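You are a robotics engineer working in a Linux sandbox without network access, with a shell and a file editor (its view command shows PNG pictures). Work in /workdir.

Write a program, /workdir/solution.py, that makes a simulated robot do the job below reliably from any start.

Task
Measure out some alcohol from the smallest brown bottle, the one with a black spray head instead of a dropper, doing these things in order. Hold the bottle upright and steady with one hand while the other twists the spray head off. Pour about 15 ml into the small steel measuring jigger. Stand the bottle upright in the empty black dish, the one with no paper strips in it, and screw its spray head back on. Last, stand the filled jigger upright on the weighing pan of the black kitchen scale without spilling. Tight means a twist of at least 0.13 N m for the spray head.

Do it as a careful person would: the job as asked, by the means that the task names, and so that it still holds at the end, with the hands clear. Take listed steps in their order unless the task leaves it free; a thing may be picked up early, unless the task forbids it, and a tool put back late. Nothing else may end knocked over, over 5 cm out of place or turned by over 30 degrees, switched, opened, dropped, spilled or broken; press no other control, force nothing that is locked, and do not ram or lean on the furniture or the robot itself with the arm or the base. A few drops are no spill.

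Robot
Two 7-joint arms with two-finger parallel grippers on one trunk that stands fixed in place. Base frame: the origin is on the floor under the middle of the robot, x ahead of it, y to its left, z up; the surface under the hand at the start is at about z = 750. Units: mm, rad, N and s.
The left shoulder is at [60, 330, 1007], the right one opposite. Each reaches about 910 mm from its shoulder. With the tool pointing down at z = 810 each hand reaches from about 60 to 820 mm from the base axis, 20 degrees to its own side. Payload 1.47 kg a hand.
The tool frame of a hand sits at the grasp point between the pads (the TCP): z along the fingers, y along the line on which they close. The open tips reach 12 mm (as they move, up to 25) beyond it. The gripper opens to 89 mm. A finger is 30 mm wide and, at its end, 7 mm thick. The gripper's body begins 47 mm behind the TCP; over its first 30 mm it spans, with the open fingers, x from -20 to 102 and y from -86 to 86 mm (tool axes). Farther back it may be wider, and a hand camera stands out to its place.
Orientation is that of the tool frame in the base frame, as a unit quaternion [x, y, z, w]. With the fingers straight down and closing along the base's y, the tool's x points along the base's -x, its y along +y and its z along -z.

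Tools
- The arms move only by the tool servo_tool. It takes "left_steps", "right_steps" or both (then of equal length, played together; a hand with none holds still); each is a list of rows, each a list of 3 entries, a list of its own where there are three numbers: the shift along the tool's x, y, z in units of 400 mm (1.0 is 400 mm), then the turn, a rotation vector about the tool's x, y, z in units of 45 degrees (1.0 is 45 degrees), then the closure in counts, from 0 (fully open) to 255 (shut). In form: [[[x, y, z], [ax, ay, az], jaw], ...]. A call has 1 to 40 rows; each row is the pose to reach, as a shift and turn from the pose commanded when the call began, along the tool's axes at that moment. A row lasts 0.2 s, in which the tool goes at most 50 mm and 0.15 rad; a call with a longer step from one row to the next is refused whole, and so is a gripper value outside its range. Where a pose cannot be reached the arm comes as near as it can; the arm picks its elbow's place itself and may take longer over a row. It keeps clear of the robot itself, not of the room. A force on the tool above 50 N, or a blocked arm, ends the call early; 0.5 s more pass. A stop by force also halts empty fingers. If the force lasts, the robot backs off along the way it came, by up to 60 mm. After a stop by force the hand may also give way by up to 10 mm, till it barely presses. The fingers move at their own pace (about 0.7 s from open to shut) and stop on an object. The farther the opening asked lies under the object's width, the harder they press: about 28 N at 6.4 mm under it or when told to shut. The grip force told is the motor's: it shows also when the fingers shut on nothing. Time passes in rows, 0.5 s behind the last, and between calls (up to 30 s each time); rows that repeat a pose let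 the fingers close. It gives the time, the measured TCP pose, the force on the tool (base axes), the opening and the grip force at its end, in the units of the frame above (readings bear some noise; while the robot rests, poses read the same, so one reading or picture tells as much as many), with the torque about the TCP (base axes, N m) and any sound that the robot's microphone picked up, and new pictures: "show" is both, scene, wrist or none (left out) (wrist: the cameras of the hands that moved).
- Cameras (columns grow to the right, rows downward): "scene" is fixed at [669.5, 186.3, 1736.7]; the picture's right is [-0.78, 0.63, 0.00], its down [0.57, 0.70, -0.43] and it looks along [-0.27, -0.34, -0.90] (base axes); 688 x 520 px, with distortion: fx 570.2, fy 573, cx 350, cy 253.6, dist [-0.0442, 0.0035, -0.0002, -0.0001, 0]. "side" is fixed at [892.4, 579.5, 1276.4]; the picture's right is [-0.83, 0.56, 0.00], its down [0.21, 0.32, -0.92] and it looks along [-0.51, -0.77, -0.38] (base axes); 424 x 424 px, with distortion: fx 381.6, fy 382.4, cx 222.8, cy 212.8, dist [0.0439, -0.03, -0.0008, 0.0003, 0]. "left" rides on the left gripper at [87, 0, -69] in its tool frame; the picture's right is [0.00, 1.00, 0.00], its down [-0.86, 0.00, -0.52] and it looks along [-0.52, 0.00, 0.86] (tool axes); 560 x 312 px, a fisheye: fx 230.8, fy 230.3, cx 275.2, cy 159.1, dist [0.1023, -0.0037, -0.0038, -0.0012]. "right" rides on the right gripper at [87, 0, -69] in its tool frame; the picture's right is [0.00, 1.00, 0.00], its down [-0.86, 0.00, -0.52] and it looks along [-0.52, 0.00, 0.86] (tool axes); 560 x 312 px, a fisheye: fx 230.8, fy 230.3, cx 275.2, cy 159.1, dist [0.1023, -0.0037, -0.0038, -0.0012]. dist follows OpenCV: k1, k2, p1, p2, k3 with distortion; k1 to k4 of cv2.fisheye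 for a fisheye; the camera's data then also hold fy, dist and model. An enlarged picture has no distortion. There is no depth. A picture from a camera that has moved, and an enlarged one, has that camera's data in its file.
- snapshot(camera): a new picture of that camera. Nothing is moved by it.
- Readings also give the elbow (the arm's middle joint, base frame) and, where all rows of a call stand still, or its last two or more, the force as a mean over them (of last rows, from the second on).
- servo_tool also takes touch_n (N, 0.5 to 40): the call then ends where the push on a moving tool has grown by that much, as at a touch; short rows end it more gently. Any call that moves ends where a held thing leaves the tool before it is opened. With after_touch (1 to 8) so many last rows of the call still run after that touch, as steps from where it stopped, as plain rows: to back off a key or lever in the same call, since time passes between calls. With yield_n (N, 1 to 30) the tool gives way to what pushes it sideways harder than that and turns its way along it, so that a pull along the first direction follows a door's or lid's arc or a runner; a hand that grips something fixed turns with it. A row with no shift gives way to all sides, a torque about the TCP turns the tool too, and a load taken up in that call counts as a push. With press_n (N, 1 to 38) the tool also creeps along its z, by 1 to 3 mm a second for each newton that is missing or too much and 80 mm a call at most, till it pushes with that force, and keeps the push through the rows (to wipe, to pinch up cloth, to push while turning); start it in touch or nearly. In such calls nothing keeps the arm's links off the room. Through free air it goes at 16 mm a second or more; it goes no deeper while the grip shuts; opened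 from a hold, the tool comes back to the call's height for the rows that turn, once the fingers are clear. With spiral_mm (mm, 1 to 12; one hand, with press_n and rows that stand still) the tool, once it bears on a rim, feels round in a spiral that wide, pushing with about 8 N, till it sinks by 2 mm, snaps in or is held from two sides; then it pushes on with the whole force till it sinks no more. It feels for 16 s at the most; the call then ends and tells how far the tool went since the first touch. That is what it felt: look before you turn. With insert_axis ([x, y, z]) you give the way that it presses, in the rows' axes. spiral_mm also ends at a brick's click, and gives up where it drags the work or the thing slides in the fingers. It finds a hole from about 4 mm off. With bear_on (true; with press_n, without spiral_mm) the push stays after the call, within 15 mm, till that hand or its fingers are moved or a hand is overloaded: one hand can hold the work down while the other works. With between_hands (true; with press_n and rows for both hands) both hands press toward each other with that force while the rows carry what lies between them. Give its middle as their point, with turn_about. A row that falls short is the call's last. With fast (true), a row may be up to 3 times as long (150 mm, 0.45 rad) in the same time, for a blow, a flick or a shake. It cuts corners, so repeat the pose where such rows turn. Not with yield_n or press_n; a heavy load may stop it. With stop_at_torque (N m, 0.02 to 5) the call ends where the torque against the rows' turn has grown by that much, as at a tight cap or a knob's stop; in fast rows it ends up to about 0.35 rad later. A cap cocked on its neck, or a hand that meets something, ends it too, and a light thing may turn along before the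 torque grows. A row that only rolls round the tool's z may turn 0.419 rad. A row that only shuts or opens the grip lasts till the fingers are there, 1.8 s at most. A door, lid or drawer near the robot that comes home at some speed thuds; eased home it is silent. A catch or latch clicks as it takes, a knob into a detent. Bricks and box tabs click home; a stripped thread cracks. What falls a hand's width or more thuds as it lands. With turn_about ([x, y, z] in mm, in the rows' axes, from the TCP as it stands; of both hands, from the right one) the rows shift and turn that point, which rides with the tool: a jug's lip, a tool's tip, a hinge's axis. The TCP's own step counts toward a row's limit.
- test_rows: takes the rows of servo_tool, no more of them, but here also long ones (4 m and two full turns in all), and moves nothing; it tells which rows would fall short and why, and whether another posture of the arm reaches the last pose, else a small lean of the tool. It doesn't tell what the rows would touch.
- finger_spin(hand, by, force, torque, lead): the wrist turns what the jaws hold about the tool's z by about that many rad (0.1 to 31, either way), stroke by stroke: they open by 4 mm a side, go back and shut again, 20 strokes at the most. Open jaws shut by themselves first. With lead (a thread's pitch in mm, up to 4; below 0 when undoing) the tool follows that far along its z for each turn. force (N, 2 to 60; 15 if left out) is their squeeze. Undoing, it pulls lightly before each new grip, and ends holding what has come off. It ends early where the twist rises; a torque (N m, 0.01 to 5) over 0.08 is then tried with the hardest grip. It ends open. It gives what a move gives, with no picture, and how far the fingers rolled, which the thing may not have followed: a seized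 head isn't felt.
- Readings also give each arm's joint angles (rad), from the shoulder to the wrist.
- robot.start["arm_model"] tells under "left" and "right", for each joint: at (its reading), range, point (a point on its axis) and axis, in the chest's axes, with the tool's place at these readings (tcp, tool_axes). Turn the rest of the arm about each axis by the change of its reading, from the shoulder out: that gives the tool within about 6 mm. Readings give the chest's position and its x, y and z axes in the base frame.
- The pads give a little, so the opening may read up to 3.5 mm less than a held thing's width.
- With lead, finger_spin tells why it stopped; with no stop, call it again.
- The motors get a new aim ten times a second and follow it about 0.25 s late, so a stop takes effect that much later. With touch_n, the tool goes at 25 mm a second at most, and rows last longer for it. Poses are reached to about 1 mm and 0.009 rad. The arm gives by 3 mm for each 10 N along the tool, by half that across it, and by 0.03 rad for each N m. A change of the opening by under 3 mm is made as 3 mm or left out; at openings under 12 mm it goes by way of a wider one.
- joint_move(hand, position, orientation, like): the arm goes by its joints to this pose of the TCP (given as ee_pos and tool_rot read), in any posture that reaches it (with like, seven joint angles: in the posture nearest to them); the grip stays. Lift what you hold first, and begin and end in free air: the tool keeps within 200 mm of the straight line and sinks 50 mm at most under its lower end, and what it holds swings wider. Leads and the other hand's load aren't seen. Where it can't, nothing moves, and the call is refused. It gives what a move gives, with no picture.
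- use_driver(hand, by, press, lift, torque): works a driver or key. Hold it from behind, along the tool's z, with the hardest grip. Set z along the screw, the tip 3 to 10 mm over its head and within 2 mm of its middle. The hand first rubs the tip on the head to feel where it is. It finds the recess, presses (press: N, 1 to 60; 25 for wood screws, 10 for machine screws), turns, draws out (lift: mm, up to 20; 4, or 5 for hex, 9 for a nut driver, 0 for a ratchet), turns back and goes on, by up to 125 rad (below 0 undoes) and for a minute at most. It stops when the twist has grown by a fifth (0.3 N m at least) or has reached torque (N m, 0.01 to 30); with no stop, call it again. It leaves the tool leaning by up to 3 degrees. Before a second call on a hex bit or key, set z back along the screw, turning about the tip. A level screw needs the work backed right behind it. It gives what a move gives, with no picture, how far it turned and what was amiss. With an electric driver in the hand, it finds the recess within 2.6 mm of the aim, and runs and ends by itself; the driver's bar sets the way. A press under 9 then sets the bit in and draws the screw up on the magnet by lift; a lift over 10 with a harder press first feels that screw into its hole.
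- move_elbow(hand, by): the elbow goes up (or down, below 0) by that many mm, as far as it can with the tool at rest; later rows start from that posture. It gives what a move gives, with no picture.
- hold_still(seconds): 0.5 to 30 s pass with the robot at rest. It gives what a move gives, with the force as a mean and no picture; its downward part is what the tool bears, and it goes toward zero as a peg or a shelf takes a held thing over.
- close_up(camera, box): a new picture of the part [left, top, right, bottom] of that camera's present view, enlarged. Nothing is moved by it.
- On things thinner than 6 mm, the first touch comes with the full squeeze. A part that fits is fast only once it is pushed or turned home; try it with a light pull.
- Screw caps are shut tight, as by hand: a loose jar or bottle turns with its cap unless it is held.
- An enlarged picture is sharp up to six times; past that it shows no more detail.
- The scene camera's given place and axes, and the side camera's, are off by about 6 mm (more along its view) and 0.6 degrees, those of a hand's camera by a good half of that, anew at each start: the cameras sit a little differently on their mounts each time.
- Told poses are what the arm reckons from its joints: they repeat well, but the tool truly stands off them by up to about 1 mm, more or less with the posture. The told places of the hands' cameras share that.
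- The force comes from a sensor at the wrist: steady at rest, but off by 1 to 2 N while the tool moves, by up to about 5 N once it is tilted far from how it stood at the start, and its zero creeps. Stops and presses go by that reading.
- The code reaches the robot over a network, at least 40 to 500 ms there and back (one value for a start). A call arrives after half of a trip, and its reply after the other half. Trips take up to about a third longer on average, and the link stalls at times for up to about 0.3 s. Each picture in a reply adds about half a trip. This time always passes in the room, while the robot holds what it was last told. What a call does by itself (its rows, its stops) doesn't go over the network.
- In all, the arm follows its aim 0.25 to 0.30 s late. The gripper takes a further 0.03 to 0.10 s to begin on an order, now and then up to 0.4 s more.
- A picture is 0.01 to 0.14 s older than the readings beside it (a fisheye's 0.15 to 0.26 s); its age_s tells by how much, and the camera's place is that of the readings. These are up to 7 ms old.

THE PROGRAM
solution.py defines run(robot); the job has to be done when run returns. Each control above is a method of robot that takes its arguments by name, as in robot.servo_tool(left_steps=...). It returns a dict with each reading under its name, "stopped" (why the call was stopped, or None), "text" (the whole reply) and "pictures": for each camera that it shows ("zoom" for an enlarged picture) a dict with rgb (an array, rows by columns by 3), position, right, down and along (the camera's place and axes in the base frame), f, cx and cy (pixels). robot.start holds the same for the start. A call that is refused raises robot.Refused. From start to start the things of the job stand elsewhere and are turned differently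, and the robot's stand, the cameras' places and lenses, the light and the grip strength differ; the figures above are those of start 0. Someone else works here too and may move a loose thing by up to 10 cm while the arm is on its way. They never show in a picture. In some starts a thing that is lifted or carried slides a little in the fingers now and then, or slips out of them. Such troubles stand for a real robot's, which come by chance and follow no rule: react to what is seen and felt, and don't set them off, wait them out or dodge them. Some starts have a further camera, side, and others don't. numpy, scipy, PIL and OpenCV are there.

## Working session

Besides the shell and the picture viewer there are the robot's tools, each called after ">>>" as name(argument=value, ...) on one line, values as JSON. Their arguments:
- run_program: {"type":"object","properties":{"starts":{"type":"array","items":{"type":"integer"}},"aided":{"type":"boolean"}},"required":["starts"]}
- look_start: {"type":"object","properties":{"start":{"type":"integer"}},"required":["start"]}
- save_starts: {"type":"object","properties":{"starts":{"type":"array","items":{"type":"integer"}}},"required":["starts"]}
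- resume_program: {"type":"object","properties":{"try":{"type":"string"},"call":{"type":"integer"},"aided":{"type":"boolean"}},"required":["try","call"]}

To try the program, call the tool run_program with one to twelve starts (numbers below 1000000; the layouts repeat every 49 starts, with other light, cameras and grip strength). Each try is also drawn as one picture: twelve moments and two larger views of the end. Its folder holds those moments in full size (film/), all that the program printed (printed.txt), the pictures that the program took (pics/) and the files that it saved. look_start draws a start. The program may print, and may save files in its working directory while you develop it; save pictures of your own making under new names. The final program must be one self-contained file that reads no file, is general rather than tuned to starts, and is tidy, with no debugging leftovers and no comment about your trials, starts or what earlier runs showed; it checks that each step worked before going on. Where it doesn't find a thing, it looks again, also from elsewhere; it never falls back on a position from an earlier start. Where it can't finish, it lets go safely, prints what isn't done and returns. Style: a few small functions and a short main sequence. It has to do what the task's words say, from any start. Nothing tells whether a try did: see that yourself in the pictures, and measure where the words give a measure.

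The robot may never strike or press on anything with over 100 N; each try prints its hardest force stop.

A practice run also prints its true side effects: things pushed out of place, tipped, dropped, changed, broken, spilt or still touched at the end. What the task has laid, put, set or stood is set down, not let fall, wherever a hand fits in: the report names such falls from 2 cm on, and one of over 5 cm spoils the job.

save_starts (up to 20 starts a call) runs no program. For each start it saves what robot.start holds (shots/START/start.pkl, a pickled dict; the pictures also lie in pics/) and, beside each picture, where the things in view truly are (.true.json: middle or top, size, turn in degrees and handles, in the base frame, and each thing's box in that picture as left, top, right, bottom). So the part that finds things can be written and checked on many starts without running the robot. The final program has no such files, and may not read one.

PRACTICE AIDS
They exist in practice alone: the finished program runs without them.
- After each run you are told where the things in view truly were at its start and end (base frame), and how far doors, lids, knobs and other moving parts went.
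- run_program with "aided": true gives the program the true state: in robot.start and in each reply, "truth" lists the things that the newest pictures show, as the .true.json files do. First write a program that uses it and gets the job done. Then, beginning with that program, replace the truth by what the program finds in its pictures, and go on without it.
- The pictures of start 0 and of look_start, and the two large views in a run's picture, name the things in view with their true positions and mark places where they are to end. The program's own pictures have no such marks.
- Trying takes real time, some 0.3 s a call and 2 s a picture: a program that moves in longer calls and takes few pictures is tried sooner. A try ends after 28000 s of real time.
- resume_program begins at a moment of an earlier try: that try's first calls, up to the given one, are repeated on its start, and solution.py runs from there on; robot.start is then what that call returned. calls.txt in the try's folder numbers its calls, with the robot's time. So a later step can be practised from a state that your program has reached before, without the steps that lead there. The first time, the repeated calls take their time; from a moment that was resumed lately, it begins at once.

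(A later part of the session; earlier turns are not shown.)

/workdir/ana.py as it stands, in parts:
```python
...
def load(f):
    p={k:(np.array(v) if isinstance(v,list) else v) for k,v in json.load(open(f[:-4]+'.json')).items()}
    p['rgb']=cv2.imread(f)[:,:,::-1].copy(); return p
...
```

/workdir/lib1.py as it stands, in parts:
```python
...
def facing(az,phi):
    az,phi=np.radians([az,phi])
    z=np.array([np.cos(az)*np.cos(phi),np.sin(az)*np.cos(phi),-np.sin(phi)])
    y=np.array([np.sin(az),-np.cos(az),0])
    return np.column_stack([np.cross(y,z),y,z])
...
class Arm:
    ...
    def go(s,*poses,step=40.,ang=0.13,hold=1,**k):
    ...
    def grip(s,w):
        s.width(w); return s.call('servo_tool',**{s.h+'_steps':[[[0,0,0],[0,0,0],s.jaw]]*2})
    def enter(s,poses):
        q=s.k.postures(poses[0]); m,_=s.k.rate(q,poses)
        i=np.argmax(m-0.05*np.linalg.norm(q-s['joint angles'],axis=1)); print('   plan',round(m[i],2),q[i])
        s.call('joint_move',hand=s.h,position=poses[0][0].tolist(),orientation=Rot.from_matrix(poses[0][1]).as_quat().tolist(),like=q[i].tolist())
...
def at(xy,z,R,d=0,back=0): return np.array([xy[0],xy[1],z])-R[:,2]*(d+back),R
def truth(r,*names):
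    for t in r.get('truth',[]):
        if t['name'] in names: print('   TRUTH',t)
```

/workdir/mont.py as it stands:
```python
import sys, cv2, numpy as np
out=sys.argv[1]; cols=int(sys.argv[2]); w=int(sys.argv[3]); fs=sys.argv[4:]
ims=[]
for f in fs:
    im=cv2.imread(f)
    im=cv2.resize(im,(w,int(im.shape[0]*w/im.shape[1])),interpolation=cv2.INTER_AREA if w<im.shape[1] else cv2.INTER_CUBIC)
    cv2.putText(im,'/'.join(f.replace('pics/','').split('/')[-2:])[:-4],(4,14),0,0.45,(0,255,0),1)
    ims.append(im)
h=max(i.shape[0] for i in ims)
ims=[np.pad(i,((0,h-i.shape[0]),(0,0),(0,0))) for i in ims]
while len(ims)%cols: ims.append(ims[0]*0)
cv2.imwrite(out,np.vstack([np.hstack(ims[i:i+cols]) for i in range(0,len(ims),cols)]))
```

>>> resume_program(try="012_start18", call=125, aided=true)

```text
start 18: the program ran to its end; ended at 255 s after 34 calls; force stops 0; side effects: none; picture: runs/013_start18/film.png
truly, at the start (base frame, mm): spray bottle middle [725.0, -94.0, 790.0], turned -50.0 degrees; jigger middle [723.0, 147.0, 793.0], turned -90.0 degrees; empty dish middle [365.0, -169.0, 765.0], turned 89.0 degrees; kitchen scale pan top [388.0, 180.0, 768.0], turned -90.0 degrees; kitchen scale middle [370.0, 180.0, 759.0], turned -90.0 degrees; kitchen scale tare button middle [284.0, 125.0, 769.0], slid to -0.0 (shut 0.0, open 2.0); record card middle [598.0, 164.0, 751.0], turned -88.0 degrees
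truly, at the end (base frame, mm): spray bottle middle [366.0, -169.0, 795.0], turned -6.0 degrees; jigger middle [398.0, 181.0, 811.0], turned -140.0 degrees; empty dish middle [365.0, -169.0, 765.0], turned 89.0 degrees; kitchen scale pan top [388.0, 180.0, 768.0], turned -90.0 degrees; spray head middle [366.0, -169.0, 807.0], turned -8.0 degrees; spray button middle [366.0, -169.0, 859.0], slid to -0.0 (shut 0.0, open 4.0); kitchen scale tare button middle [284.0, 125.0, 769.0], slid to -0.0 (shut 0.0, open 2.0); kitchen scale middle [370.0, 180.0, 759.0], turned -90.0 degrees; candle jar middle [689.0, -351.0, 798.0], turned -20.0 degrees; metal sheet middle [629.0, -438.0, 751.0], turned -93.0 degrees; scent strip middle [733.0, -249.0, 783.0], turned -120.0 degrees; scent strip middle [762.0, -253.0, 779.0], turned -100.0 degrees; dish with the black cherry strip middle [768.0, -211.0, 765.0], turned -90.0 degrees; paper straw middle [695.0, 66.0, 754.0], turned -92.0 degrees; record card middle [598.0, 164.0, 751.0], turned -88.0 degrees; scent strip middle [775.0, -255.0, 780.0], turned -97.0 degrees
truly, parts that move: kitchen scale tare button slides from 0 (shut) to 2 (open) mm: -0 at the start, -0 to -0 on the way, -0 at the end; spray button slides from 0 (shut) to 4 (open) mm: -0 at the start, -0 to -0 on the way, -0 at the end
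F [-0.4  0.   0.3] T [ 0.01 -0.06  0.  ] w 30.0 0.0 q [-1.5  -0.64  2.38  1.68  0.5   1.03  2.89] 
t 239.7 l servo_ [ 365.9 -168.7  856.2] F [-0.7 -0.3  0.4] T [ 0.   -0.03  0.  ] w 22.0 27.9 q [-1.5  -0.64  2.38  1.68  0.5   1.03  2.89] 
t 243.1 l servo_ [ 366.  -168.8  855.6] F [-0.3  0.2  0.3] T [-0.01 -0.09  0.18] w 22.0 27.5 q [-1.67 -0.56  2.6   1.69  0.33  0.98  1.77] 
   TRUTH {'name': 'spray bottle', 'centre': [366.0, -169.0, 795.0], 'size': [38.0, 38.0, 80.0], 'yaw': -5.0, 'tilt': 0, 'foot_top_z': [755.0, 835.0]}
   TRUTH {'name': 'spray head', 'centre': [366.0, -169.0, 807.0], 'size': [22.0, 22.0, 82.0], 'yaw': -3.0, 'tilt': 0, 'foot_top_z': [766.0, 848.0]}
t 244.5 l servo_ [ 366.1 -168.9  855.5] F [-0.2  0.1  0.3] T [ 0.   -0.04  0.  ] w 30.0 0.0 q [-1.67 -0.56  2.6   1.68  0.34  0.99  1.77] 
t 247.3 l servo_ [ 365.8 -168.9  854.9] F [-0.5 -0.3  0.5] T [ 0.07 -0.08  0.  ] w 30.0 0.0 q [-1.5  -0.64  2.37  1.68  0.5   1.03  2.89] 
t 248.7 l servo_ [ 366.  -168.7  855. ] F [0.4 0.5 0.6] T [ 0.05 -0.12  0.01] w 21.6 27.9 q [-1.5  -0.64  2.37  1.68  0.5   1.03  2.89] 
t 249.9 l servo_ [ 365.9 -168.7  854.9] F [-0.1  0.8  0.5] T [ 0.02 -0.09 -0.23] w 21.6 27.6 q [-1.49 -0.64  2.37  1.68  0.51  1.03  2.79] stopped in row 3 (left hand): the torque grew by the amount asked; the commanded pose is now the measured one ('stopped in row 3 (left hand)', 'the torque grew by the amount asked; the commanded pose is now the measured one')
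    SHORT [0.1 0.3 0.6] 1.126
   TRUTH {'name': 'spray bottle', 'centre': [366.0, -169.0, 795.0], 'size': [38.0, 38.0, 80.0], 'yaw': -5.0, 'tilt': 0, 'foot_top_z': [755.0, 835.0]}
   TRUTH {'name': 'spray head', 'centre': [366.0, -169.0, 807.0], 'size': [22.0, 22.0, 82.0], 'yaw': -8.0, 'tilt': 0, 'foot_top_z': [765.0, 848.0]}
t 251.6 l servo_ [ 366.  -168.7  854.9] F [-0.2  0.2  0.2] T [-0.01 -0.03  0.  ] w 40.0 0.1 q [-1.49 -0.65  2.36  1.68  0.51  1.03  2.8 ] 
t 253.1 l servo_ [ 365.5 -169.2  915.7] F [-0.3 -0.2 -0.1] T [ 0.04 -0.05  0.  ] w 40.0 0.1 q [-1.48 -0.57  2.33  1.61  0.44  1.16  2.84] 
t 254.5 r servo_ [ 366.2 -176.7  796.4] F [-2.3  0.4  2.2] T [-0.35 -0.07 -0.3 ] w 60.0 0.1 q [ 0.58  0.56 -0.78  2.56  1.49  1.71 -3.01] 
   TRUTH {'name': 'spray bottle', 'centre': [366.0, -169.0, 795.0], 'size': [38.0, 38.0, 80.0], 'yaw': -6.0, 'tilt': 0, 'foot_top_z': [755.0, 835.0]}
   TRUTH {'name': 'spray head', 'centre': [366.0, -169.0, 807.0], 'size': [22.0, 22.0, 82.0], 'yaw': -8.0, 'tilt': 0, 'foot_top_z': [765.0, 848.0]}
```

```bash
cd /workdir && cut -c1-200 runs/013_start18/printed.txt | grep -v "spray bottle"; ls runs/013_start18/pics
```

```text
t 188.9 l servo_ [ 365.5 -169.1  925.3] F [-0.4 -0.3 -0.2] T [ 0.05 -0.06  0.01] w 22.0 27.8 q [-1.63 -0.49  2.53  1.6   0.3   1.15  2.4 ] 
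t 192.2 l servo_ [ 366.3 -168.6  869.7] F [-0.3 -0.1  0. ] T [ 0.02 -0.06  0.01] w 22.0 27.8 q [-1.64 -0.56  2.56  1.67  0.35  1.02  2.38] 
   TRUTH {'name': 'spray head', 'centre': [366.0, -169.0, 830.0], 'size': [22.0, 22.0, 82.0], 'yaw': 20.0, 'tilt': 0, 'foot_top_z': [789.0, 871.0]}
t 194.1 l servo_ [ 365.8 -168.8  862.2] F [-0.6 -0.3  0.1] T [ 0.07 -0.09  0.01] w 22.0 27.4 q [-1.53 -0.61  2.41  1.67  0.46  1.03  2.91] 
t 196.1 l servo_ [ 365.7 -169.   858.1] F [-0.6  0.3  0.7] T [ 0.02 -0.07  0.01] w 22.0 27.9 q [-1.53 -0.62  2.41  1.68  0.47  1.03  2.91] stopped in row 6 (left hand): the force on the tool changed b
    SHORT [-0.1  0.  12.1] 0.004
   TRUTH {'name': 'spray head', 'centre': [366.0, -169.0, 818.0], 'size': [22.0, 22.0, 82.0], 'yaw': 55.0, 'tilt': 0, 'foot_top_z': [777.0, 859.0]}
t 199.5 l servo_ [ 365.6 -169.3  858.1] F [-0.7 -0.8  2.5] T [ 0.03 -0.07  0.01] w 22.0 28.2 q [-1.67 -0.56  2.6   1.69  0.33  0.99  1.78] 
   TRUTH {'name': 'spray head', 'centre': [366.0, -169.0, 818.0], 'size': [22.0, 22.0, 82.0], 'yaw': -14.0, 'tilt': 0, 'foot_top_z': [777.0, 859.0]}
t 201.0 l servo_ [ 365.7 -168.9  857.1] F [-0.5  0.   0.2] T [ 0.01 -0.07  0.01] w 30.0 0.1 q [-1.67 -0.56  2.6   1.69  0.33  0.98  1.78] 
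t 203.8 l servo_ [ 365.9 -169.6  858.8] F [-0.4  0.   0. ] T [ 0.02 -0.07  0.01] w 30.0 0.1 q [-1.52 -0.62  2.4   1.67  0.47  1.03  2.91] 
t 205.2 l servo_ [ 366.1 -169.4  858.7] F [0.3 0.6 0. ] T [ 0.01 -0.09  0.01] w 22.0 27.8 q [-1.52 -0.62  2.4   1.67  0.47  1.03  2.91] 
t 208.2 l servo_ [ 366.  -169.2  857.8] F [-0.4  0.6  0.1] T [-0.07 -0.23  0.01] w 22.0 27.7 q [-1.68 -0.56  2.6   1.68  0.34  0.99  1.76] 
   TRUTH {'name': 'spray head', 'centre': [366.0, -169.0, 809.0], 'size': [22.0, 22.0, 82.0], 'yaw': -83.0, 'tilt': 1, 'foot_top_z': [768.0, 850.0]}
t 209.7 l servo_ [ 366.  -169.2  857.9] F [-0.4  0.2  0.1] T [-0.01 -0.07  0.01] w 30.0 0.2 q [-1.68 -0.56  2.6   1.68  0.34  0.99  1.76] 
t 212.4 l servo_ [ 365.7 -168.5  857.7] F [-0.5 -0.1  0. ] T [ 0.03 -0.09  0.01] w 30.0 0.0 q [-1.52 -0.62  2.4   1.68  0.48  1.03  2.9 ] 
t 213.9 l servo_ [ 365.7 -168.5  857.7] F [-0.1  0.  -0.1] T [ 0.03 -0.07  0.02] w 21.6 28.0 q [-1.52 -0.62  2.4   1.68  0.48  1.03  2.9 ] 
t 216.9 l servo_ [ 365.5 -168.8  857.3] F [ 2.5 -0.2  0.2] T [-0.01 -0.14  0.01] w 21.6 28.0 q [-1.65 -0.56  2.57  1.69  0.35  0.99  1.76] 
   TRUTH {'name': 'spray head', 'centre': [365.0, -169.0, 809.0], 'size': [22.0, 22.0, 82.0], 'yaw': -153.0, 'tilt': 0, 'foot_top_z': [767.0, 850.0]}
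t 218.2 l servo_ [ 365.6 -168.8  857.2] F [-0.3 -0.1  0.2] T [ 0.02 -0.06  0.  ] w 30.0 0.1 q [-1.66 -0.57  2.58  1.68  0.36  1.    1.75] 
t 221.1 l servo_ [ 365.9 -169.7  857.3] F [-0.4 -0.1 -0.1] T [ 0.02 -0.08  0.01] w 30.0 0.0 q [-1.49 -0.65  2.36  1.67  0.51  1.03  2.89] 
t 222.4 l servo_ [ 366.1 -169.6  857.4] F [0.5 0.7 0.1] T [-0.01 -0.1   0.01] w 21.6 28.0 q [-1.49 -0.65  2.36  1.67  0.51  1.03  2.89] 
t 225.5 l servo_ [ 365.4 -169.3  856.8] F [ 0.4 -0.3  0.4] T [-0.17 -0.14  0.03] w 21.6 28.1 q [-1.66 -0.56  2.59  1.69  0.34  0.98  1.76] 
   TRUTH {'name': 'spray head', 'centre': [366.0, -169.0, 808.0], 'size': [22.0, 22.0, 82.0], 'yaw': 136.0, 'tilt': 0, 'foot_top_z': [767.0, 849.0]}
t 226.9 l servo_ [ 365.5 -169.4  856.8] F [-0.4  0.1  0.2] T [ 0.   -0.06  0.01] w 30.0 0.1 q [-1.67 -0.57  2.59  1.67  0.34  1.    1.76] 
t 229.7 l servo_ [ 365.6 -168.2  856.3] F [-0.3  0.2  0.1] T [-0.02 -0.05  0.01] w 30.0 0.2 q [-1.49 -0.64  2.36  1.68  0.52  1.03  2.88] 
t 231.1 l servo_ [ 365.6 -168.3  856.5] F [-0.2  0.1  0.4] T [-0.01 -0.04  0.01] w 22.0 27.6 q [-1.49 -0.64  2.36  1.68  0.51  1.03  2.88] 
t 234.1 l servo_ [ 366.  -168.5  855.8] F [ 0.3  0.6 -0.1] T [-0.01 -0.05  0.01] w 22.0 28.1 q [-1.68 -0.56  2.6   1.69  0.34  0.98  1.76] 
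   TRUTH {'name': 'spray head', 'centre': [366.0, -169.0, 807.0], 'size': [22.0, 22.0, 82.0], 'yaw': 67.0, 'tilt': 0, 'foot_top_z': [766.0, 848.0]}
t 235.5 l servo_ [ 365.8 -169.5  855.6] F [-0.2  0.   0.4] T [ 0.01 -0.03  0.01] w 30.0 0.1 q [-1.67 -0.56  2.6   1.69  0.34  0.98  1.76] 
t 238.3 l servo_ [ 366.2 -168.5  856. ] F [-0.4  0.   0.3] T [ 0.01 -0.06  0.  ] w 30.0 0.0 q [-1.5  -0.64  2.38  1.68  0.5   1.03  2.89] 
t 239.7 l servo_ [ 365.9 -168.7  856.2] F [-0.7 -0.3  0.4] T [ 0.   -0.03  0.  ] w 22.0 27.9 q [-1.5  -0.64  2.38  1.68  0.5   1.03  2.89] 
t 243.1 l servo_ [ 366.  -168.8  855.6] F [-0.3  0.2  0.3] T [-0.01 -0.09  0.18] w 22.0 27.5 q [-1.67 -0.56  2.6   1.69  0.33  0.98  1.77] 
   TRUTH {'name': 'spray head', 'centre': [366.0, -169.0, 807.0], 'size': [22.0, 22.0, 82.0], 'yaw': -3.0, 'tilt': 0, 'foot_top_z': [766.0, 848.0]}
t 244.5 l servo_ [ 366.1 -168.9  855.5] F [-0.2  0.1  0.3] T [ 0.   -0.04  0.  ] w 30.0 0.0 q [-1.67 -0.56  2.6   1.68  0.34  0.99  1.77] 
t 247.3 l servo_ [ 365.8 -168.9  854.9] F [-0.5 -0.3  0.5] T [ 0.07 -0.08  0.  ] w 30.0 0.0 q [-1.5  -0.64  2.37  1.68  0.5   1.03  2.89] 
t 248.7 l servo_ [ 366.  -168.7  855. ] F [0.4 0.5 0.6] T [ 0.05 -0.12  0.01] w 21.6 27.9 q [-1.5  -0.64  2.37  1.68  0.5   1.03  2.89] 
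t 249.9 l servo_ [ 365.9 -168.7  854.9] F [-0.1  0.8  0.5] T [ 0.02 -0.09 -0.23] w 21.6 27.6 q [-1.49 -0.64  2.37  1.68  0.51  1.03  2.79] stopped in row 3 (left hand): the torque grew by the amount a
    SHORT [0.1 0.3 0.6] 1.126
   TRUTH {'name': 'spray head', 'centre': [366.0, -169.0, 807.0], 'size': [22.0, 22.0, 82.0], 'yaw': -8.0, 'tilt': 0, 'foot_top_z': [765.0, 848.0]}
t 251.6 l servo_ [ 366.  -168.7  854.9] F [-0.2  0.2  0.2] T [-0.01 -0.03  0.  ] w 40.0 0.1 q [-1.49 -0.65  2.36  1.68  0.51  1.03  2.8 ] 
t 253.1 l servo_ [ 365.5 -169.2  915.7] F [-0.3 -0.2 -0.1] T [ 0.04 -0.05  0.  ] w 40.0 0.1 q [-1.48 -0.57  2.33  1.61  0.44  1.16  2.84] 
t 254.5 r servo_ [ 366.2 -176.7  796.4] F [-2.3  0.4  2.2] T [-0.35 -0.07 -0.3 ] w 60.0 0.1 q [ 0.58  0.56 -0.78  2.56  1.49  1.71 -3.01] 
   TRUTH {'name': 'spray head', 'centre': [366.0, -169.0, 807.0], 'size': [22.0, 22.0, 82.0], 'yaw': -8.0, 'tilt': 0, 'foot_top_z': [765.0, 848.0]}
155_zoom.json
155_zoom.png
160_zoom.json
160_zoom.png
191_zoom.json
191_zoom.png
```

```bash
cd /workdir && tail -18 runs/013_start18/calls.txt
```

```text
142 222.4 s servo_tool
143 225.5 s servo_tool
144 226.9 s servo_tool
145 229.7 s servo_tool
146 231.1 s servo_tool
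147 234.1 s servo_tool
148 235.5 s servo_tool
149 238.3 s servo_tool
150 239.7 s servo_tool
151 243.1 s servo_tool
152 244.5 s servo_tool
153 247.3 s servo_tool
154 248.7 s servo_tool
155 249.9 s servo_tool
156 250.1 s close_up
157 251.6 s servo_tool
158 253.1 s servo_tool
159 254.5 s servo_tool
```

```bash
cd /workdir && cat > body.py <<'EOF'
def run(robot):
    L,Rr=Arm(robot,'left'),Arm(robot,'right')
    D=np.array([366,-169.]); az=90
    L.grip(32); L.go(at(D,849,facing(az+35,90))); L.grip(0)
    L.go(at(D,849,facing(az-20,90)))
    for a in np.arange(-22,-36,-2.):
        L.go(at(D,849,facing(az+a,90)),hold=0); truth(L.r,'spray head')
    L.grip(32); L.go(at(D,849,facing(az+35,90))); L.grip(0)
    for a in np.arange(33,-20,-2.):
        L.go(at(D,849,facing(az+a,90)),hold=0); truth(L.r,'spray head','spray bottle')
EOF
cat lib1.py body.py > solution.py
```

```text
(no output)
```

>>> resume_program(try="013_start18", call=149, aided=true)

```text
start 18: the program ran to its end; ended at 288 s after 41 calls; force stops 0; side effects: spray is still touched; spray/cap is still touched; picture: runs/014_start18/film.png
truly, at the start (base frame, mm): spray bottle middle [725.0, -94.0, 790.0], turned -50.0 degrees; jigger middle [723.0, 147.0, 793.0], turned -90.0 degrees; empty dish middle [365.0, -169.0, 765.0], turned 89.0 degrees; kitchen scale pan top [388.0, 180.0, 768.0], turned -90.0 degrees; kitchen scale middle [370.0, 180.0, 759.0], turned -90.0 degrees; kitchen scale tare button middle [284.0, 125.0, 769.0], slid to -0.0 (shut 0.0, open 2.0); record card middle [598.0, 164.0, 751.0], turned -88.0 degrees
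truly, at the end (base frame, mm): spray bottle middle [366.0, -170.0, 795.0], turned -15.0 degrees; jigger middle [398.0, 181.0, 811.0], turned -140.0 degrees; empty dish middle [365.0, -169.0, 765.0], turned 89.0 degrees; kitchen scale pan top [388.0, 180.0, 768.0], turned -90.0 degrees; spray button middle [366.0, -169.0, 860.0], slid to -0.0 (shut 0.0, open 4.0); spray head middle [366.0, -170.0, 807.0], turned -24.0 degrees; kitchen scale tare button middle [284.0, 125.0, 769.0], slid to -0.0 (shut 0.0, open 2.0); kitchen scale middle [370.0, 180.0, 759.0], turned -90.0 degrees; candle jar middle [689.0, -351.0, 798.0], turned -20.0 degrees; metal sheet middle [629.0, -438.0, 751.0], turned -93.0 degrees; scent strip middle [733.0, -249.0, 783.0], turned -120.0 degrees; scent strip middle [762.0, -253.0, 779.0], turned -100.0 degrees; dish with the black cherry strip middle [768.0, -211.0, 765.0], turned -90.0 degrees; paper straw middle [695.0, 66.0, 754.0], turned -92.0 degrees; record card middle [598.0, 164.0, 751.0], turned -88.0 degrees; scent strip middle [775.0, -255.0, 780.0], turned -97.0 degrees
truly, parts that move: kitchen scale tare button slides from 0 (shut) to 2 (open) mm: -0 at the start, -0 to -0 on the way, -0 at the end; spray button slides from 0 (shut) to 4 (open) mm: -0 at the start, -0 to -0 on the way, -0 at the end
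 
   TRUTH {'name': 'spray bottle', 'centre': [366.0, -171.0, 795.0], 'size': [38.0, 38.0, 80.0], 'yaw': -9.0, 'tilt': 0, 'foot_top_z': [755.0, 835.0]}
   TRUTH {'name': 'spray head', 'centre': [366.0, -171.0, 807.0], 'size': [22.0, 22.0, 82.0], 'yaw': -18.0, 'tilt': 0, 'foot_top_z': [766.0, 848.0]}
t 283.6 l servo_ [ 366.3 -169.1  849.1] F [ 1.1 -0.5 -1.4] T [-0.04 -0.04  0.53] w 21.6 27.9 q [-1.6  -0.6   2.51  1.69  0.41  0.99  2.15] 
   TRUTH {'name': 'spray bottle', 'centre': [366.0, -170.0, 795.0], 'size': [38.0, 38.0, 80.0], 'yaw': -9.0, 'tilt': 0, 'foot_top_z': [755.0, 835.0]}
   TRUTH {'name': 'spray head', 'centre': [366.0, -170.0, 807.0], 'size': [22.0, 22.0, 82.0], 'yaw': -19.0, 'tilt': 0, 'foot_top_z': [766.0, 848.0]}
t 284.6 l servo_ [ 365.5 -169.4  849.2] F [ 1.4 -1.4 -1.3] T [-0.06 -0.06  0.22] w 21.6 28.1 q [-1.6  -0.6   2.51  1.69  0.41  0.99  2.1 ] 
   TRUTH {'name': 'spray bottle', 'centre': [365.0, -170.0, 795.0], 'size': [38.0, 38.0, 80.0], 'yaw': -13.0, 'tilt': 0, 'foot_top_z': [755.0, 835.0]}
   TRUTH {'name': 'spray head', 'centre': [365.0, -170.0, 807.0], 'size': [22.0, 22.0, 82.0], 'yaw': -22.0, 'tilt': 0, 'foot_top_z': [766.0, 848.0]}
t 285.6 l servo_ [ 365.7 -169.2  849.2] F [ 1.3 -2.4 -0.1] T [ 0.   -0.04  0.44] w 21.6 27.6 q [-1.63 -0.59  2.54  1.69  0.39  0.98  2.09] 
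   TRUTH {'name': 'spray bottle', 'centre': [366.0, -170.0, 795.0], 'size': [38.0, 38.0, 80.0], 'yaw': -14.0, 'tilt': 0, 'foot_top_z': [755.0, 835.0]}
   TRUTH {'name': 'spray head', 'centre': [366.0, -170.0, 807.0], 'size': [22.0, 22.0, 82.0], 'yaw': -23.0, 'tilt': 0, 'foot_top_z': [766.0, 848.0]}
t 286.6 l servo_ [ 366.  -169.2  848.9] F [-0.1 -1.8  0.2] T [-0.1  -0.08  0.55] w 22.0 27.6 q [-1.63 -0.59  2.55  1.69  0.38  0.98  2.06] 
   TRUTH {'name': 'spray bottle', 'centre': [366.0, -170.0, 795.0], 'size': [38.0, 38.0, 80.0], 'yaw': -15.0, 'tilt': 0, 'foot_top_z': [755.0, 835.0]}
   TRUTH {'name': 'spray head', 'centre': [366.0, -170.0, 807.0], 'size': [22.0, 22.0, 82.0], 'yaw': -24.0, 'tilt': 0, 'foot_top_z': [765.0, 848.0]}
t 287.6 l servo_ [ 366.7 -168.1  848.7] F [ 0.3 -2.6 -0.1] T [-0.02 -0.03  0.47] w 22.0 27.7 q [-1.63 -0.59  2.55  1.7   0.38  0.98  2.01] 
   TRUTH {'name': 'spray bottle', 'centre': [366.0, -170.0, 795.0], 'size': [38.0, 38.0, 80.0], 'yaw': -15.0, 'tilt': 1, 'foot_top_z': [755.0, 835.0]}
   TRUTH {'name': 'spray head', 'centre': [366.0, -170.0, 807.0], 'size': [22.0, 22.0, 82.0], 'yaw': -24.0, 'tilt': 1, 'foot_top_z': [765.0, 848.0]}
```

```bash
cd /workdir && python - <<'EOF'
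import re
out=''
for l in open('runs/014_start18/printed.txt'):
    if l.startswith('t '):
        m=re.search(r'T \[(.*?)\] w (\S+).*q \[(.*)\]',l); print(out); out=l[:10]+' Tz '+m.group(1).split()[2]+' w '+m.group(2)+' q7 '+m.group(3).split()[-1]
    elif 'TRUTH' in l:
        out+='  '+re.search(r"'name': '(.*?)'",l).group(1)+' '+re.search(r"'yaw': (\S+)",l).group(1)
print(out)
EOF
```

```text
t 239.5 l  Tz 0. w 33.2 q7 2.89
t 240.7 l  Tz 0.01 w 33.2 q7 2.89
t 242.1 l  Tz 0. w 22.0 q7 2.89
t 244.7 l  Tz 0.02 w 22.0 q7 2.
t 246.5 l  Tz 0.07 w 22.0 q7 1.97  spray head 10.0,
t 247.5 l  Tz 0.05 w 22.0 q7 1.94  spray head 7.0,
t 248.5 l  Tz 0.12 w 22.0 q7 1.9  spray head 5.0,
t 249.5 l  Tz 0.14 w 22.0 q7 1.87  spray head 4.0,
t 250.5 l  Tz 0.15 w 22.0 q7 1.83  spray head 1.0,
t 251.6 l  Tz 0.17 w 22.0 q7 1.81  spray head 0.0,
t 252.6 l  Tz 0.2 w 22.0 q7 1.78  spray head -3.0,
t 254.8 l  Tz 0.01 w 32.0 q7 1.77
t 257.8 l  Tz 0.01 w 32.0 q7 2.89
t 259.4 l  Tz 0.01 w 21.6 q7 2.89
t 260.4 l  Tz 0.2 w 21.6 q7 2.86  spray bottle -5.0,  spray head -4.0,
t 262.2 l  Tz 0.2 w 21.6 q7 2.82  spray bottle -5.0,  spray head -6.0,
t 263.2 l  Tz 0.25 w 21.6 q7 2.79  spray bottle -5.0,  spray head -8.0,
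t 264.2 l  Tz 0.24 w 21.6 q7 2.76  spray bottle -5.0,  spray head -10.0,
t 265.2 l  Tz 0.24 w 21.6 q7 2.72  spray bottle -5.0,  spray head -12.0,
t 266.2 l  Tz 0.25 w 21.6 q7 2.69  spray bottle -5.0,  spray head -14.0,
t 267.2 l  Tz 0.51 w 21.6 q7 2.66  spray bottle -6.0,  spray head -15.0,
t 268.3 l  Tz 0.54 w 21.6 q7 2.62  spray bottle -6.0,  spray head -15.0,
t 269.3 l  Tz 0.45 w 22.0 q7 2.58  spray bottle -6.0,  spray head -15.0,
t 270.3 l  Tz 0.55 w 22.0 q7 2.57  spray bottle -6.0,  spray head -15.0,
t 271.3 l  Tz 0.38 w 22.0 q7 2.52  spray bottle -6.0,  spray head -15.0,
t 272.3 l  Tz 0.39 w 22.0 q7 2.5  spray bottle -6.0,  spray head -15.0,
t 273.3 l  Tz 0.38 w 22.0 q7 2.47  spray bottle -6.0,  spray head -15.0,
t 274.4 l  Tz 0.36 w 22.0 q7 2.44  spray bottle -6.0,  spray head -15.0,
t 275.4 l  Tz 0.33 w 22.0 q7 2.4  spray bottle -6.0,  spray head -15.0,
t 276.4 l  Tz 0.39 w 22.0 q7 2.37  spray bottle -6.0,  spray head -15.0,
t 277.4 l  Tz 0.41 w 21.6 q7 2.34  spray bottle -6.0,  spray head -15.0,
t 278.4 l  Tz 0.47 w 21.6 q7 2.31  spray bottle -6.0,  spray head -15.0,
t 279.4 l  Tz 0.51 w 21.6 q7 2.27  spray bottle -6.0,  spray head -15.0,
t 280.6 l  Tz 0.5 w 21.6 q7 2.25  spray bottle -6.0,  spray head -15.0,
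t 281.6 l  Tz 0.52 w 21.6 q7 2.21  spray bottle -6.0,  spray head -15.0,
t 282.6 l  Tz 0.23 w 21.6 q7 2.16  spray bottle -9.0,  spray head -18.0,
t 283.6 l  Tz 0.53 w 21.6 q7 2.15  spray bottle -9.0,  spray head -19.0,
t 284.6 l  Tz 0.22 w 21.6 q7 2.1  spray bottle -13.0,  spray head -22.0,
t 285.6 l  Tz 0.44 w 21.6 q7 2.09  spray bottle -14.0,  spray head -23.0,
t 286.6 l  Tz 0.55 w 22.0 q7 2.06  spray bottle -15.0,  spray head -24.0,
t 287.6 l  Tz 0.47 w 22.0 q7 2.01  spray bottle -15.0,  spray head -24.0,
```

```bash
cd /workdir
cat > body.py <<'EOF'
def run(robot):
    arms=[Arm(robot,'left'),Arm(robot,'right')]
    for a,s in zip(arms,(1,-1)):
        near=(np.array([430,s*200,1100.]),facing(0,80)); far=(np.array([480,s*200,1010.]),facing(0,35))
        a.enter([near,far])
    for a in arms: robot.snapshot(camera=a.h)
    for a,s in zip(arms,(1,-1)):
        a.go((np.array([480,s*200,1010.]),facing(0,35)))
    for a in arms: robot.snapshot(camera=a.h)
EOF
cat lib1.py body.py > solution.py
```

```text
(no output)
```

>>> run_program(starts=[0,1,21], aided=true)

```text
start 0: the program ran to its end; ended at 13 s after 8 calls; force stops 0; side effects: none; picture: runs/015_start0/film.png
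truly, at the start (base frame, mm): spray bottle middle [725.0, -194.0, 790.0], turned -50.0 degrees; jigger middle [768.0, -117.0, 793.0], turned 130.0 degrees; empty dish middle [425.0, -166.0, 765.0], turned -12.0 degrees; kitchen scale pan top [388.0, 80.0, 768.0], turned -90.0 degrees; kitchen scale middle [370.0, 80.0, 759.0], turned -90.0 degrees; kitchen scale tare button middle [284.0, 25.0, 769.0], slid to -0.0 (shut 0.0, open 2.0); spray button middle [725.0, -194.0, 854.0], slid to -0.0 (shut 0.0, open 4.0)
truly, at the end (base frame, mm): spray bottle middle [725.0, -194.0, 790.0], turned -50.0 degrees; jigger middle [768.0, -117.0, 793.0], turned 130.0 degrees; empty dish middle [425.0, -166.0, 765.0], turned -12.0 degrees; kitchen scale pan top [388.0, 80.0, 768.0], turned -90.0 degrees; paper straw middle [611.0, 229.0, 756.0], turned 177.0 degrees; spray button middle [725.0, -194.0, 854.0], slid to -0.0 (shut 0.0, open 4.0); kitchen scale middle [370.0, 80.0, 759.0], turned -90.0 degrees; instruction card middle [635.0, 213.0, 752.0], turned -90.0 degrees; scent menu middle [640.0, 220.0, 751.0], turned -91.0 degrees; spray head middle [725.0, -194.0, 801.0], turned -50.0 degrees; used glove middle [591.0, 348.0, 764.0]; metal sheet middle [633.0, 274.0, 750.0], turned -89.0 degrees; record card middle [598.0, 64.0, 751.0], turned -88.0 degrees; scent menu middle [620.0, 347.0, 751.0], turned -88.0 degrees; kitchen scale tare button middle [284.0, 25.0, 769.0], slid to -0.0 (shut 0.0, open 2.0); scent strip middle [732.0, 191.0, 752.0], turned 95.0 degrees
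truly, parts that move: kitchen scale tare button slides from 0 (shut) to 2 (open) mm: -0 at the start, -0 to -0 on the way, -0 at the end; spray button slides from 0 (shut) to 4 (open) mm: -0 at the start, -0 to -0 on the way, -0 at the end
   plan 1.0 [-1.04 -0.91  0.86  2.06  0.7   1.57 -0.29]
t 3.4 l joint_ [ 430.4  200.2 1099.6] F [-0.4  0.5 -0.1] T [-0.07 -0.04 -0.01] w 88.8 0.1 q [-0.98 -0.85  0.85  2.07  0.65  1.52 -0.25] 
   plan 1.0 [ 1.87 -0.97 -0.86  2.04 -0.85  1.72  1.08]
t 8.2 r joint_ [ 430.  -200.  1100.4] F [-0.2  0.   0.1] T [ 0.   -0.04  0.  ] w 88.8 0.0 q [ 1.79 -0.9  -0.85  2.05 -0.79  1.65  1.02] 
t 10.8 l servo_ [ 479.5  200.  1010.4] F [-0.6  0.1 -0.4] T [-0.02 -0.1  -0.02] w 88.8 0.0 q [-0.72 -1.16  1.2   2.69  1.62  0.47 -0.66] 
t 13.1 r servo_ [ 479.9 -200.2 1010.1] F [-0.9 -0.3  0.3] T [ 0.07 -0.06  0.02] w 88.8 0.1 q [ 1.5  -1.04 -0.93  2.71 -1.8   1.08  1.54]

start 1: the program ran to its end; ended at 13 s after 8 calls; force stops 0; side effects: none; picture: runs/015_start1/film.png
truly, at the start (base frame, mm): spray bottle middle [775.0, -144.0, 790.0], turned -50.0 degrees; jigger middle [773.0, 98.0, 793.0], turned -90.0 degrees; empty dish middle [465.0, -346.0, 765.0], turned -38.0 degrees; kitchen scale pan top [438.0, 130.0, 768.0], turned -90.0 degrees; kitchen scale tare button middle [334.0, 75.0, 769.0], slid to -0.0 (shut 0.0, open 2.0); kitchen scale middle [420.0, 130.0, 759.0], turned -90.0 degrees
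truly, at the end (base frame, mm): spray bottle middle [775.0, -144.0, 790.0], turned -50.0 degrees; jigger middle [773.0, 98.0, 793.0], turned -90.0 degrees; empty dish middle [465.0, -346.0, 765.0], turned -38.0 degrees; kitchen scale pan top [438.0, 130.0, 768.0], turned -90.0 degrees; kitchen scale middle [420.0, 130.0, 759.0], turned -90.0 degrees; kitchen scale tare button middle [334.0, 75.0, 769.0], slid to -0.0 (shut 0.0, open 2.0); record card middle [648.0, 114.0, 751.0], turned -88.0 degrees; paper straw middle [661.0, 279.0, 756.0], turned 177.0 degrees; instruction card middle [685.0, 263.0, 752.0], turned -90.0 degrees; spray button middle [775.0, -144.0, 854.0], slid to -0.0 (shut 0.0, open 4.0); scent menu middle [690.0, 270.0, 751.0], turned -91.0 degrees; spray head middle [775.0, -144.0, 801.0], turned -50.0 degrees; metal sheet middle [683.0, 324.0, 750.0], turned -89.0 degrees; used glove middle [641.0, 398.0, 764.0]; scent menu middle [670.0, 397.0, 751.0], turned -88.0 degrees; scent strip middle [783.0, -299.0, 783.0], turned -120.0 degrees
truly, parts that move: kitchen scale tare button slides from 0 (shut) to 2 (open) mm: -0 at the start, -0 to -0 on the way, -0 at the end; spray button slides from 0 (shut) to 4 (open) mm: -0 at the start, -0 to -0 on the way, -0 at the end
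   plan 1.0 [-1.04 -0.91  0.86  2.06  0.7   1.57 -0.29]
t 3.6 l joint_ [ 429.9  199.8 1099.5] F [-0.3  0.  -0.4] T [ 0.01 -0.07 -0.01] w 88.7 0.0 q [-0.98 -0.86  0.85  2.07  0.65  1.52 -0.25] 
   plan 1.0 [-1.04 -0.91  0.86  2.06  0.7   1.57 -0.29]
t 7.0 r joint_ [ 429.9 -200.2 1099.9] F [0.2 0.2 0.3] T [-0.03  0.04  0.01] w 88.7 0.1 q [-0.98 -0.86  0.85  2.07  0.66  1.53 -0.25] 
t 9.8 l servo_ [ 480.4  200.3 1010.6] F [-1.   0.  -1.2] T [ 0.   -0.24 -0.01] w 88.7 0.0 q [-0.72 -1.16  1.21  2.69  1.62  0.47 -0.67] 
t 12.2 r servo_ [ 480.1 -200.7 1010. ] F [ 0.1  0.3 -0.1] T [-0.03  0.02 -0.03] w 88.7 0.1 q [-0.72 -1.16  1.21  2.69  1.61  0.47 -0.66]

start 21: the program ran to its end; ended at 14 s after 8 calls; force stops 0; side effects: none; picture: runs/015_start21/film.png
truly, at the start (base frame, mm): spray bottle middle [725.0, -44.0, 790.0], turned -50.0 degrees; jigger middle [929.0, 229.0, 793.0], turned -17.0 degrees; empty dish middle [275.0, 37.0, 765.0], turned 59.0 degrees; kitchen scale pan top [388.0, 230.0, 768.0], turned -90.0 degrees; kitchen scale tare button middle [284.0, 175.0, 769.0], slid to -0.0 (shut 0.0, open 2.0); kitchen scale middle [370.0, 230.0, 759.0], turned -90.0 degrees
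truly, at the end (base frame, mm): spray bottle middle [725.0, -44.0, 790.0], turned -50.0 degrees; jigger middle [929.0, 229.0, 793.0], turned -17.0 degrees; empty dish middle [275.0, 37.0, 765.0], turned 59.0 degrees; kitchen scale pan top [388.0, 230.0, 768.0], turned -90.0 degrees; kitchen scale middle [370.0, 230.0, 759.0], turned -90.0 degrees; record card middle [598.0, 214.0, 751.0], turned -88.0 degrees; kitchen scale tare button middle [284.0, 175.0, 769.0], slid to -0.0 (shut 0.0, open 2.0); candle jar middle [689.0, -301.0, 798.0], turned -20.0 degrees; spray button middle [725.0, -44.0, 854.0], slid to -0.0 (shut 0.0, open 4.0); paper straw middle [611.0, 379.0, 756.0], turned 177.0 degrees; instruction card middle [635.0, 363.0, 752.0], turned -90.0 degrees; spray head middle [725.0, -44.0, 801.0], turned -50.0 degrees; paper straw middle [695.0, 116.0, 754.0], turned -92.0 degrees; scent strip middle [733.0, -199.0, 783.0], turned -120.0 degrees; scent menu middle [640.0, 370.0, 751.0], turned -91.0 degrees; metal sheet middle [629.0, -388.0, 751.0], turned -93.0 degrees
truly, parts that move: kitchen scale tare button slides from 0 (shut) to 2 (open) mm: -0 at the start, -0 to -0 on the way, -0 at the end; spray button slides from 0 (shut) to 4 (open) mm: -0 at the start, -0 to -0 on the way, -0 at the end
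   plan 1.0 [-1.04 -0.91  0.86  2.06  0.7   1.57 -0.29]
t 3.5 l joint_ [ 430.8  200.5 1100.1] F [-0.1  0.   0.2] T [ 0.   -0.01  0.  ] w 88.7 0.0 q [-0.98 -0.85  0.86  2.06  0.65  1.53 -0.25] 
   plan 1.0 [-1.04 -0.91  0.86  2.06  0.7   1.57 -0.29]
t 7.6 r joint_ [ 430.  -199.8 1100. ] F [ 0.8 -0.6  0.1] T [0.08 0.11 0.02] w 88.7 0.1 q [-0.98 -0.86  0.85  2.07  0.66  1.52 -0.25] 
t 10.8 l servo_ [ 479.4  200.3 1009.8] F [0.  0.  0.2] T [0.01 0.02 0.02] w 88.7 0.1 q [-0.71 -1.15  1.21  2.69  1.63  0.46 -0.67] 
t 13.2 r servo_ [ 479.7 -200.5 1009.6] F [ 0.9 -1.4  0. ] T [0.1  0.07 0.17] w 88.7 0.1 q [-0.72 -1.16  1.21  2.69  1.61  0.47 -0.67]
```

```bash
cd /workdir && ls runs/015_start0/pics; python mont.py v/a.png 2 700 runs/015_start0/pics/00[1-9]*.png runs/015_start21/pics/00[1-9]*.png
```

```text
000_left.json
000_left.png
000_right.json
000_right.png
000_scene.json
000_scene.png
000_side.json
000_side.png
004_left.json
004_left.png
005_right.json
005_right.png
008_left.json
008_left.png
009_right.json
009_right.png
```

View /workdir/v/a.png

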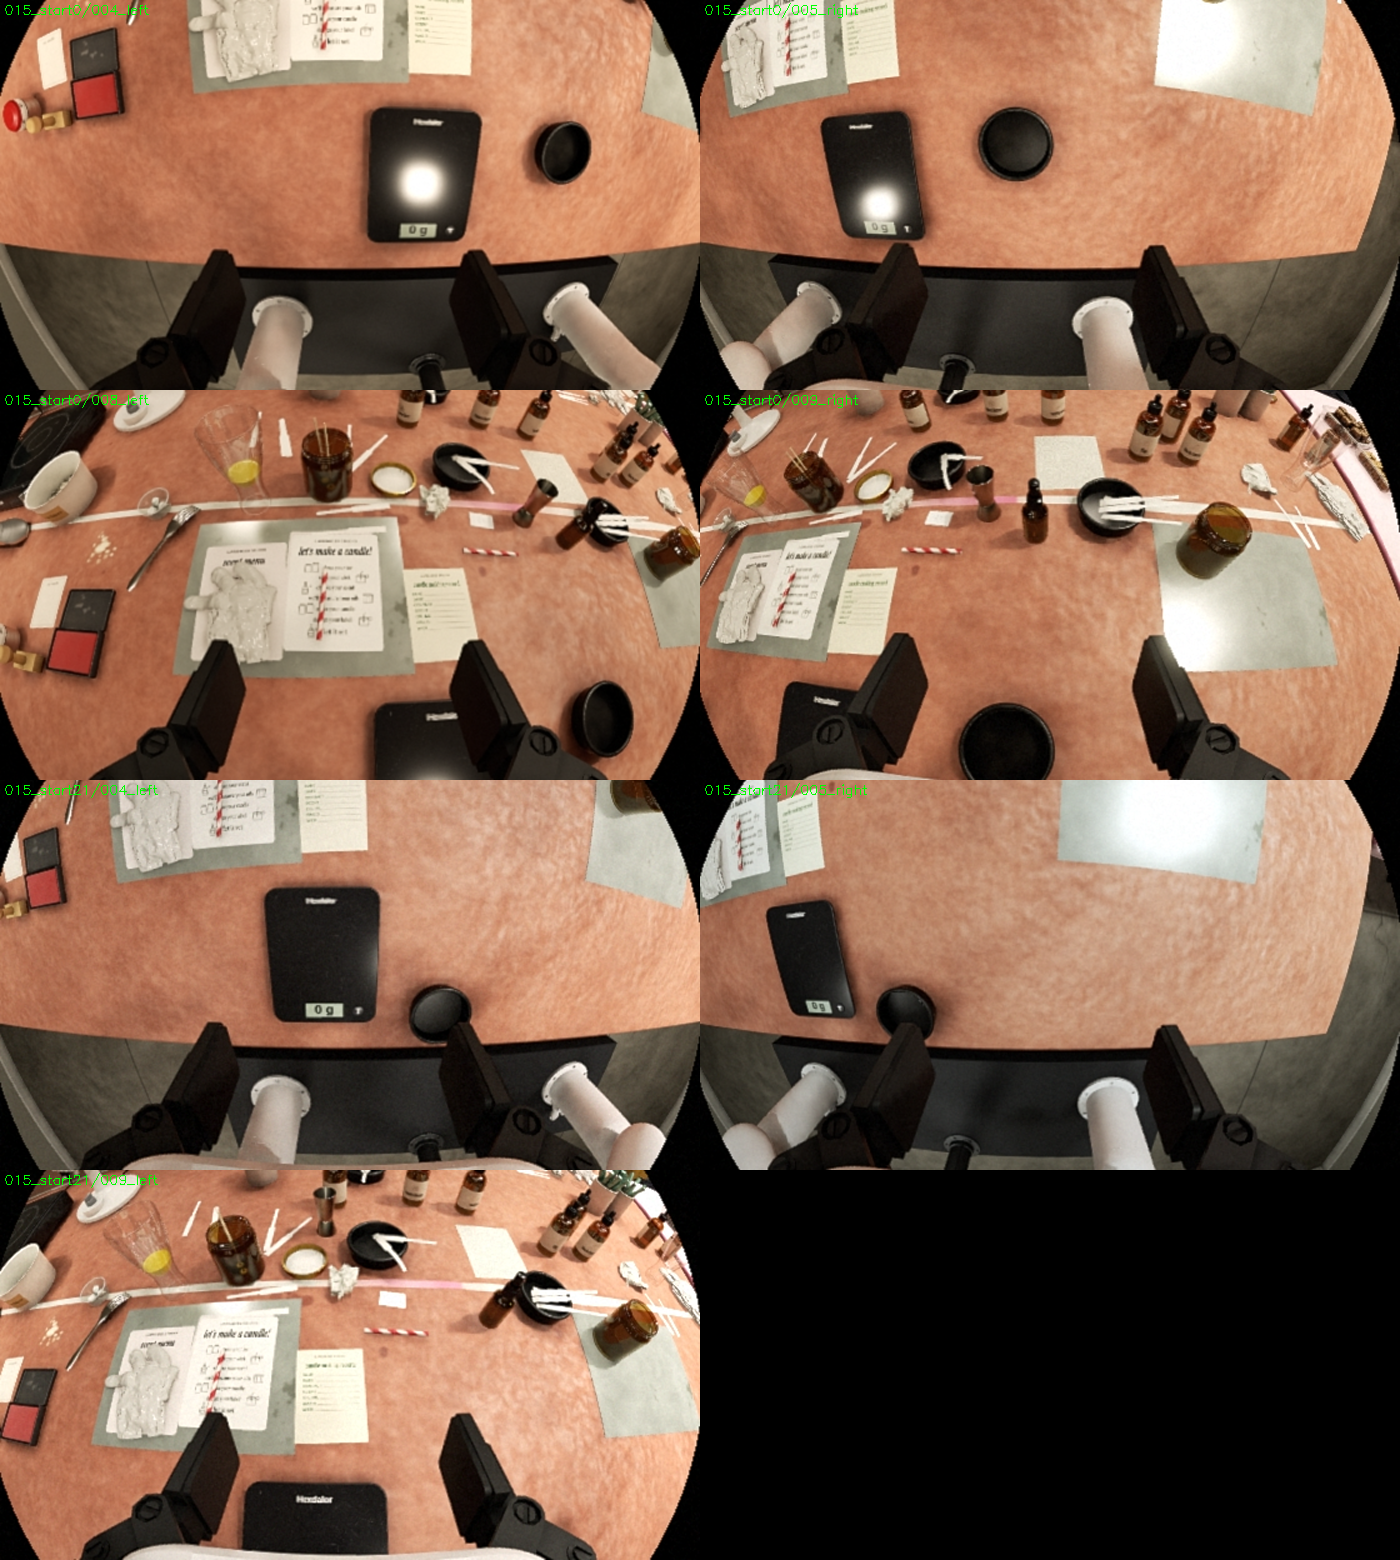

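```bash
cd /workdir && cat ana.py | head -30; cat runs/015_start0/pics/004_left.json; python - <<'EOF'
import json
for t in json.load(open('/workdir/shots/0/pics/000_scene.true.json')) if isinstance(json.load(open('/workdir/shots/0/pics/000_scene.true.json')),list) else json.load(open('/workdir/shots/0/pics/000_scene.true.json'))['things']:
    print({k:t[k] for k in t if k in('name','centre','size','foot_top_z')})
EOF
python - <<'EOF'
import cv2,numpy as np
ims=[cv2.imread(f'/workdir/runs/015_start{s}/pics/004_left.png')[190:312,120:440] for s in (0,1,21)]
cv2.imwrite('/workdir/v/a.png',cv2.resize(np.vstack(ims),None,fx=4,fy=4,interpolation=cv2.INTER_CUBIC))
EOF
```

```text
exec(open('/workdir/lib0.py').read())
import glob,sys
np.set_printoptions(precision=2,suppress=True,linewidth=160)
def load(f):
    p={k:(np.array(v) if isinstance(v,list) else v) for k,v in json.load(open(f[:-4]+'.json')).items()}
    p['rgb']=cv2.imread(f)[:,:,::-1].copy(); return p
def rect(a,c,z0,z1,hw,s=6,grid=True):
    c=np.array(c,float); d=c[:2]-a['position'][:2]; d/=np.linalg.norm(d); u=np.array([d[1],-d[0],0])
    uu,zz=np.meshgrid(np.arange(-hw,hw,1/s),np.arange(z1,z0,-1/s))
    X=np.array([c[0],c[1],0])+uu[...,None]*u+zz[...,None]*[0,0,1]
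    uv=proj(a,X).astype(np.float32)
    im0=cv2.remap(a['rgb'],uv[...,0],uv[...,1],cv2.INTER_CUBIC)[:,:,::-1].copy()
    im0=(255*(im0/255.)**0.65).astype(np.uint8); im=im0.copy()
    if grid:
        for z in range(int(z0//10*10),int(z1),10):
            y=int((z1-z)*s); cv2.line(im,(0,y),(im.shape[1],y),(0,255,0),1); cv2.putText(im0,str(z),(0,y),0,0.4,(255,0,0))
        for x in range(-int(hw//5*5),int(hw),5):
            cv2.line(im,(int((x+hw)*s),0),(int((x+hw)*s),im.shape[0]),(0,255,0) if x else (0,0,255),1)
    print('elev',np.degrees(np.arctan2(a['position'][2]-(z0+z1)/2,np.linalg.norm(c[:2]-a['position'][:2]))))
    return cv2.addWeighted(im,0.25,im0,0.75,0)
{"position": [504.0, 200.3, 1183.4], "right": [-0.0005, -1.0, 0.0018], "down": [-0.932, 0.0011, 0.3624], "along": [-0.3624, -0.0015, -0.932], "f": 230.8, "cx": 275.2, "cy": 159.1, "fy": 230.3, "dist": [0.1023, -0.0037, -0.0038, -0.0012], "model": "fisheye", "age_s": 0.218}{'name': 'spray bottle', 'centre': [725.0, -194.0, 790.0], 'size': [38.0, 38.0, 80.0], 'foot_top_z': [750.0, 830.0]}
{'name': 'jigger', 'centre': [768.0, -117.0, 793.0], 'size': [40.0, 40.0, 85.0], 'foot_top_z': [750.0, 835.0]}
{'name': 'empty dish', 'centre': [425.0, -166.0, 765.0], 'size': [103.0, 103.0, 30.0], 'foot_top_z': [750.0, 780.0]}
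{'name': 'kitchen scale pan', 'size': [146.0, 140.0]}
{'name': 'kitchen scale', 'centre': [370.0, 80.0, 759.0], 'size': [170.0, 220.0, 18.0], 'foot_top_z': [750.0, 768.0]}
{'name': 'kitchen scale tare button', 'centre': [284.0, 25.0, 769.0]}
{'name': 'spray button', 'centre': [725.0, -194.0, 854.0]}
```

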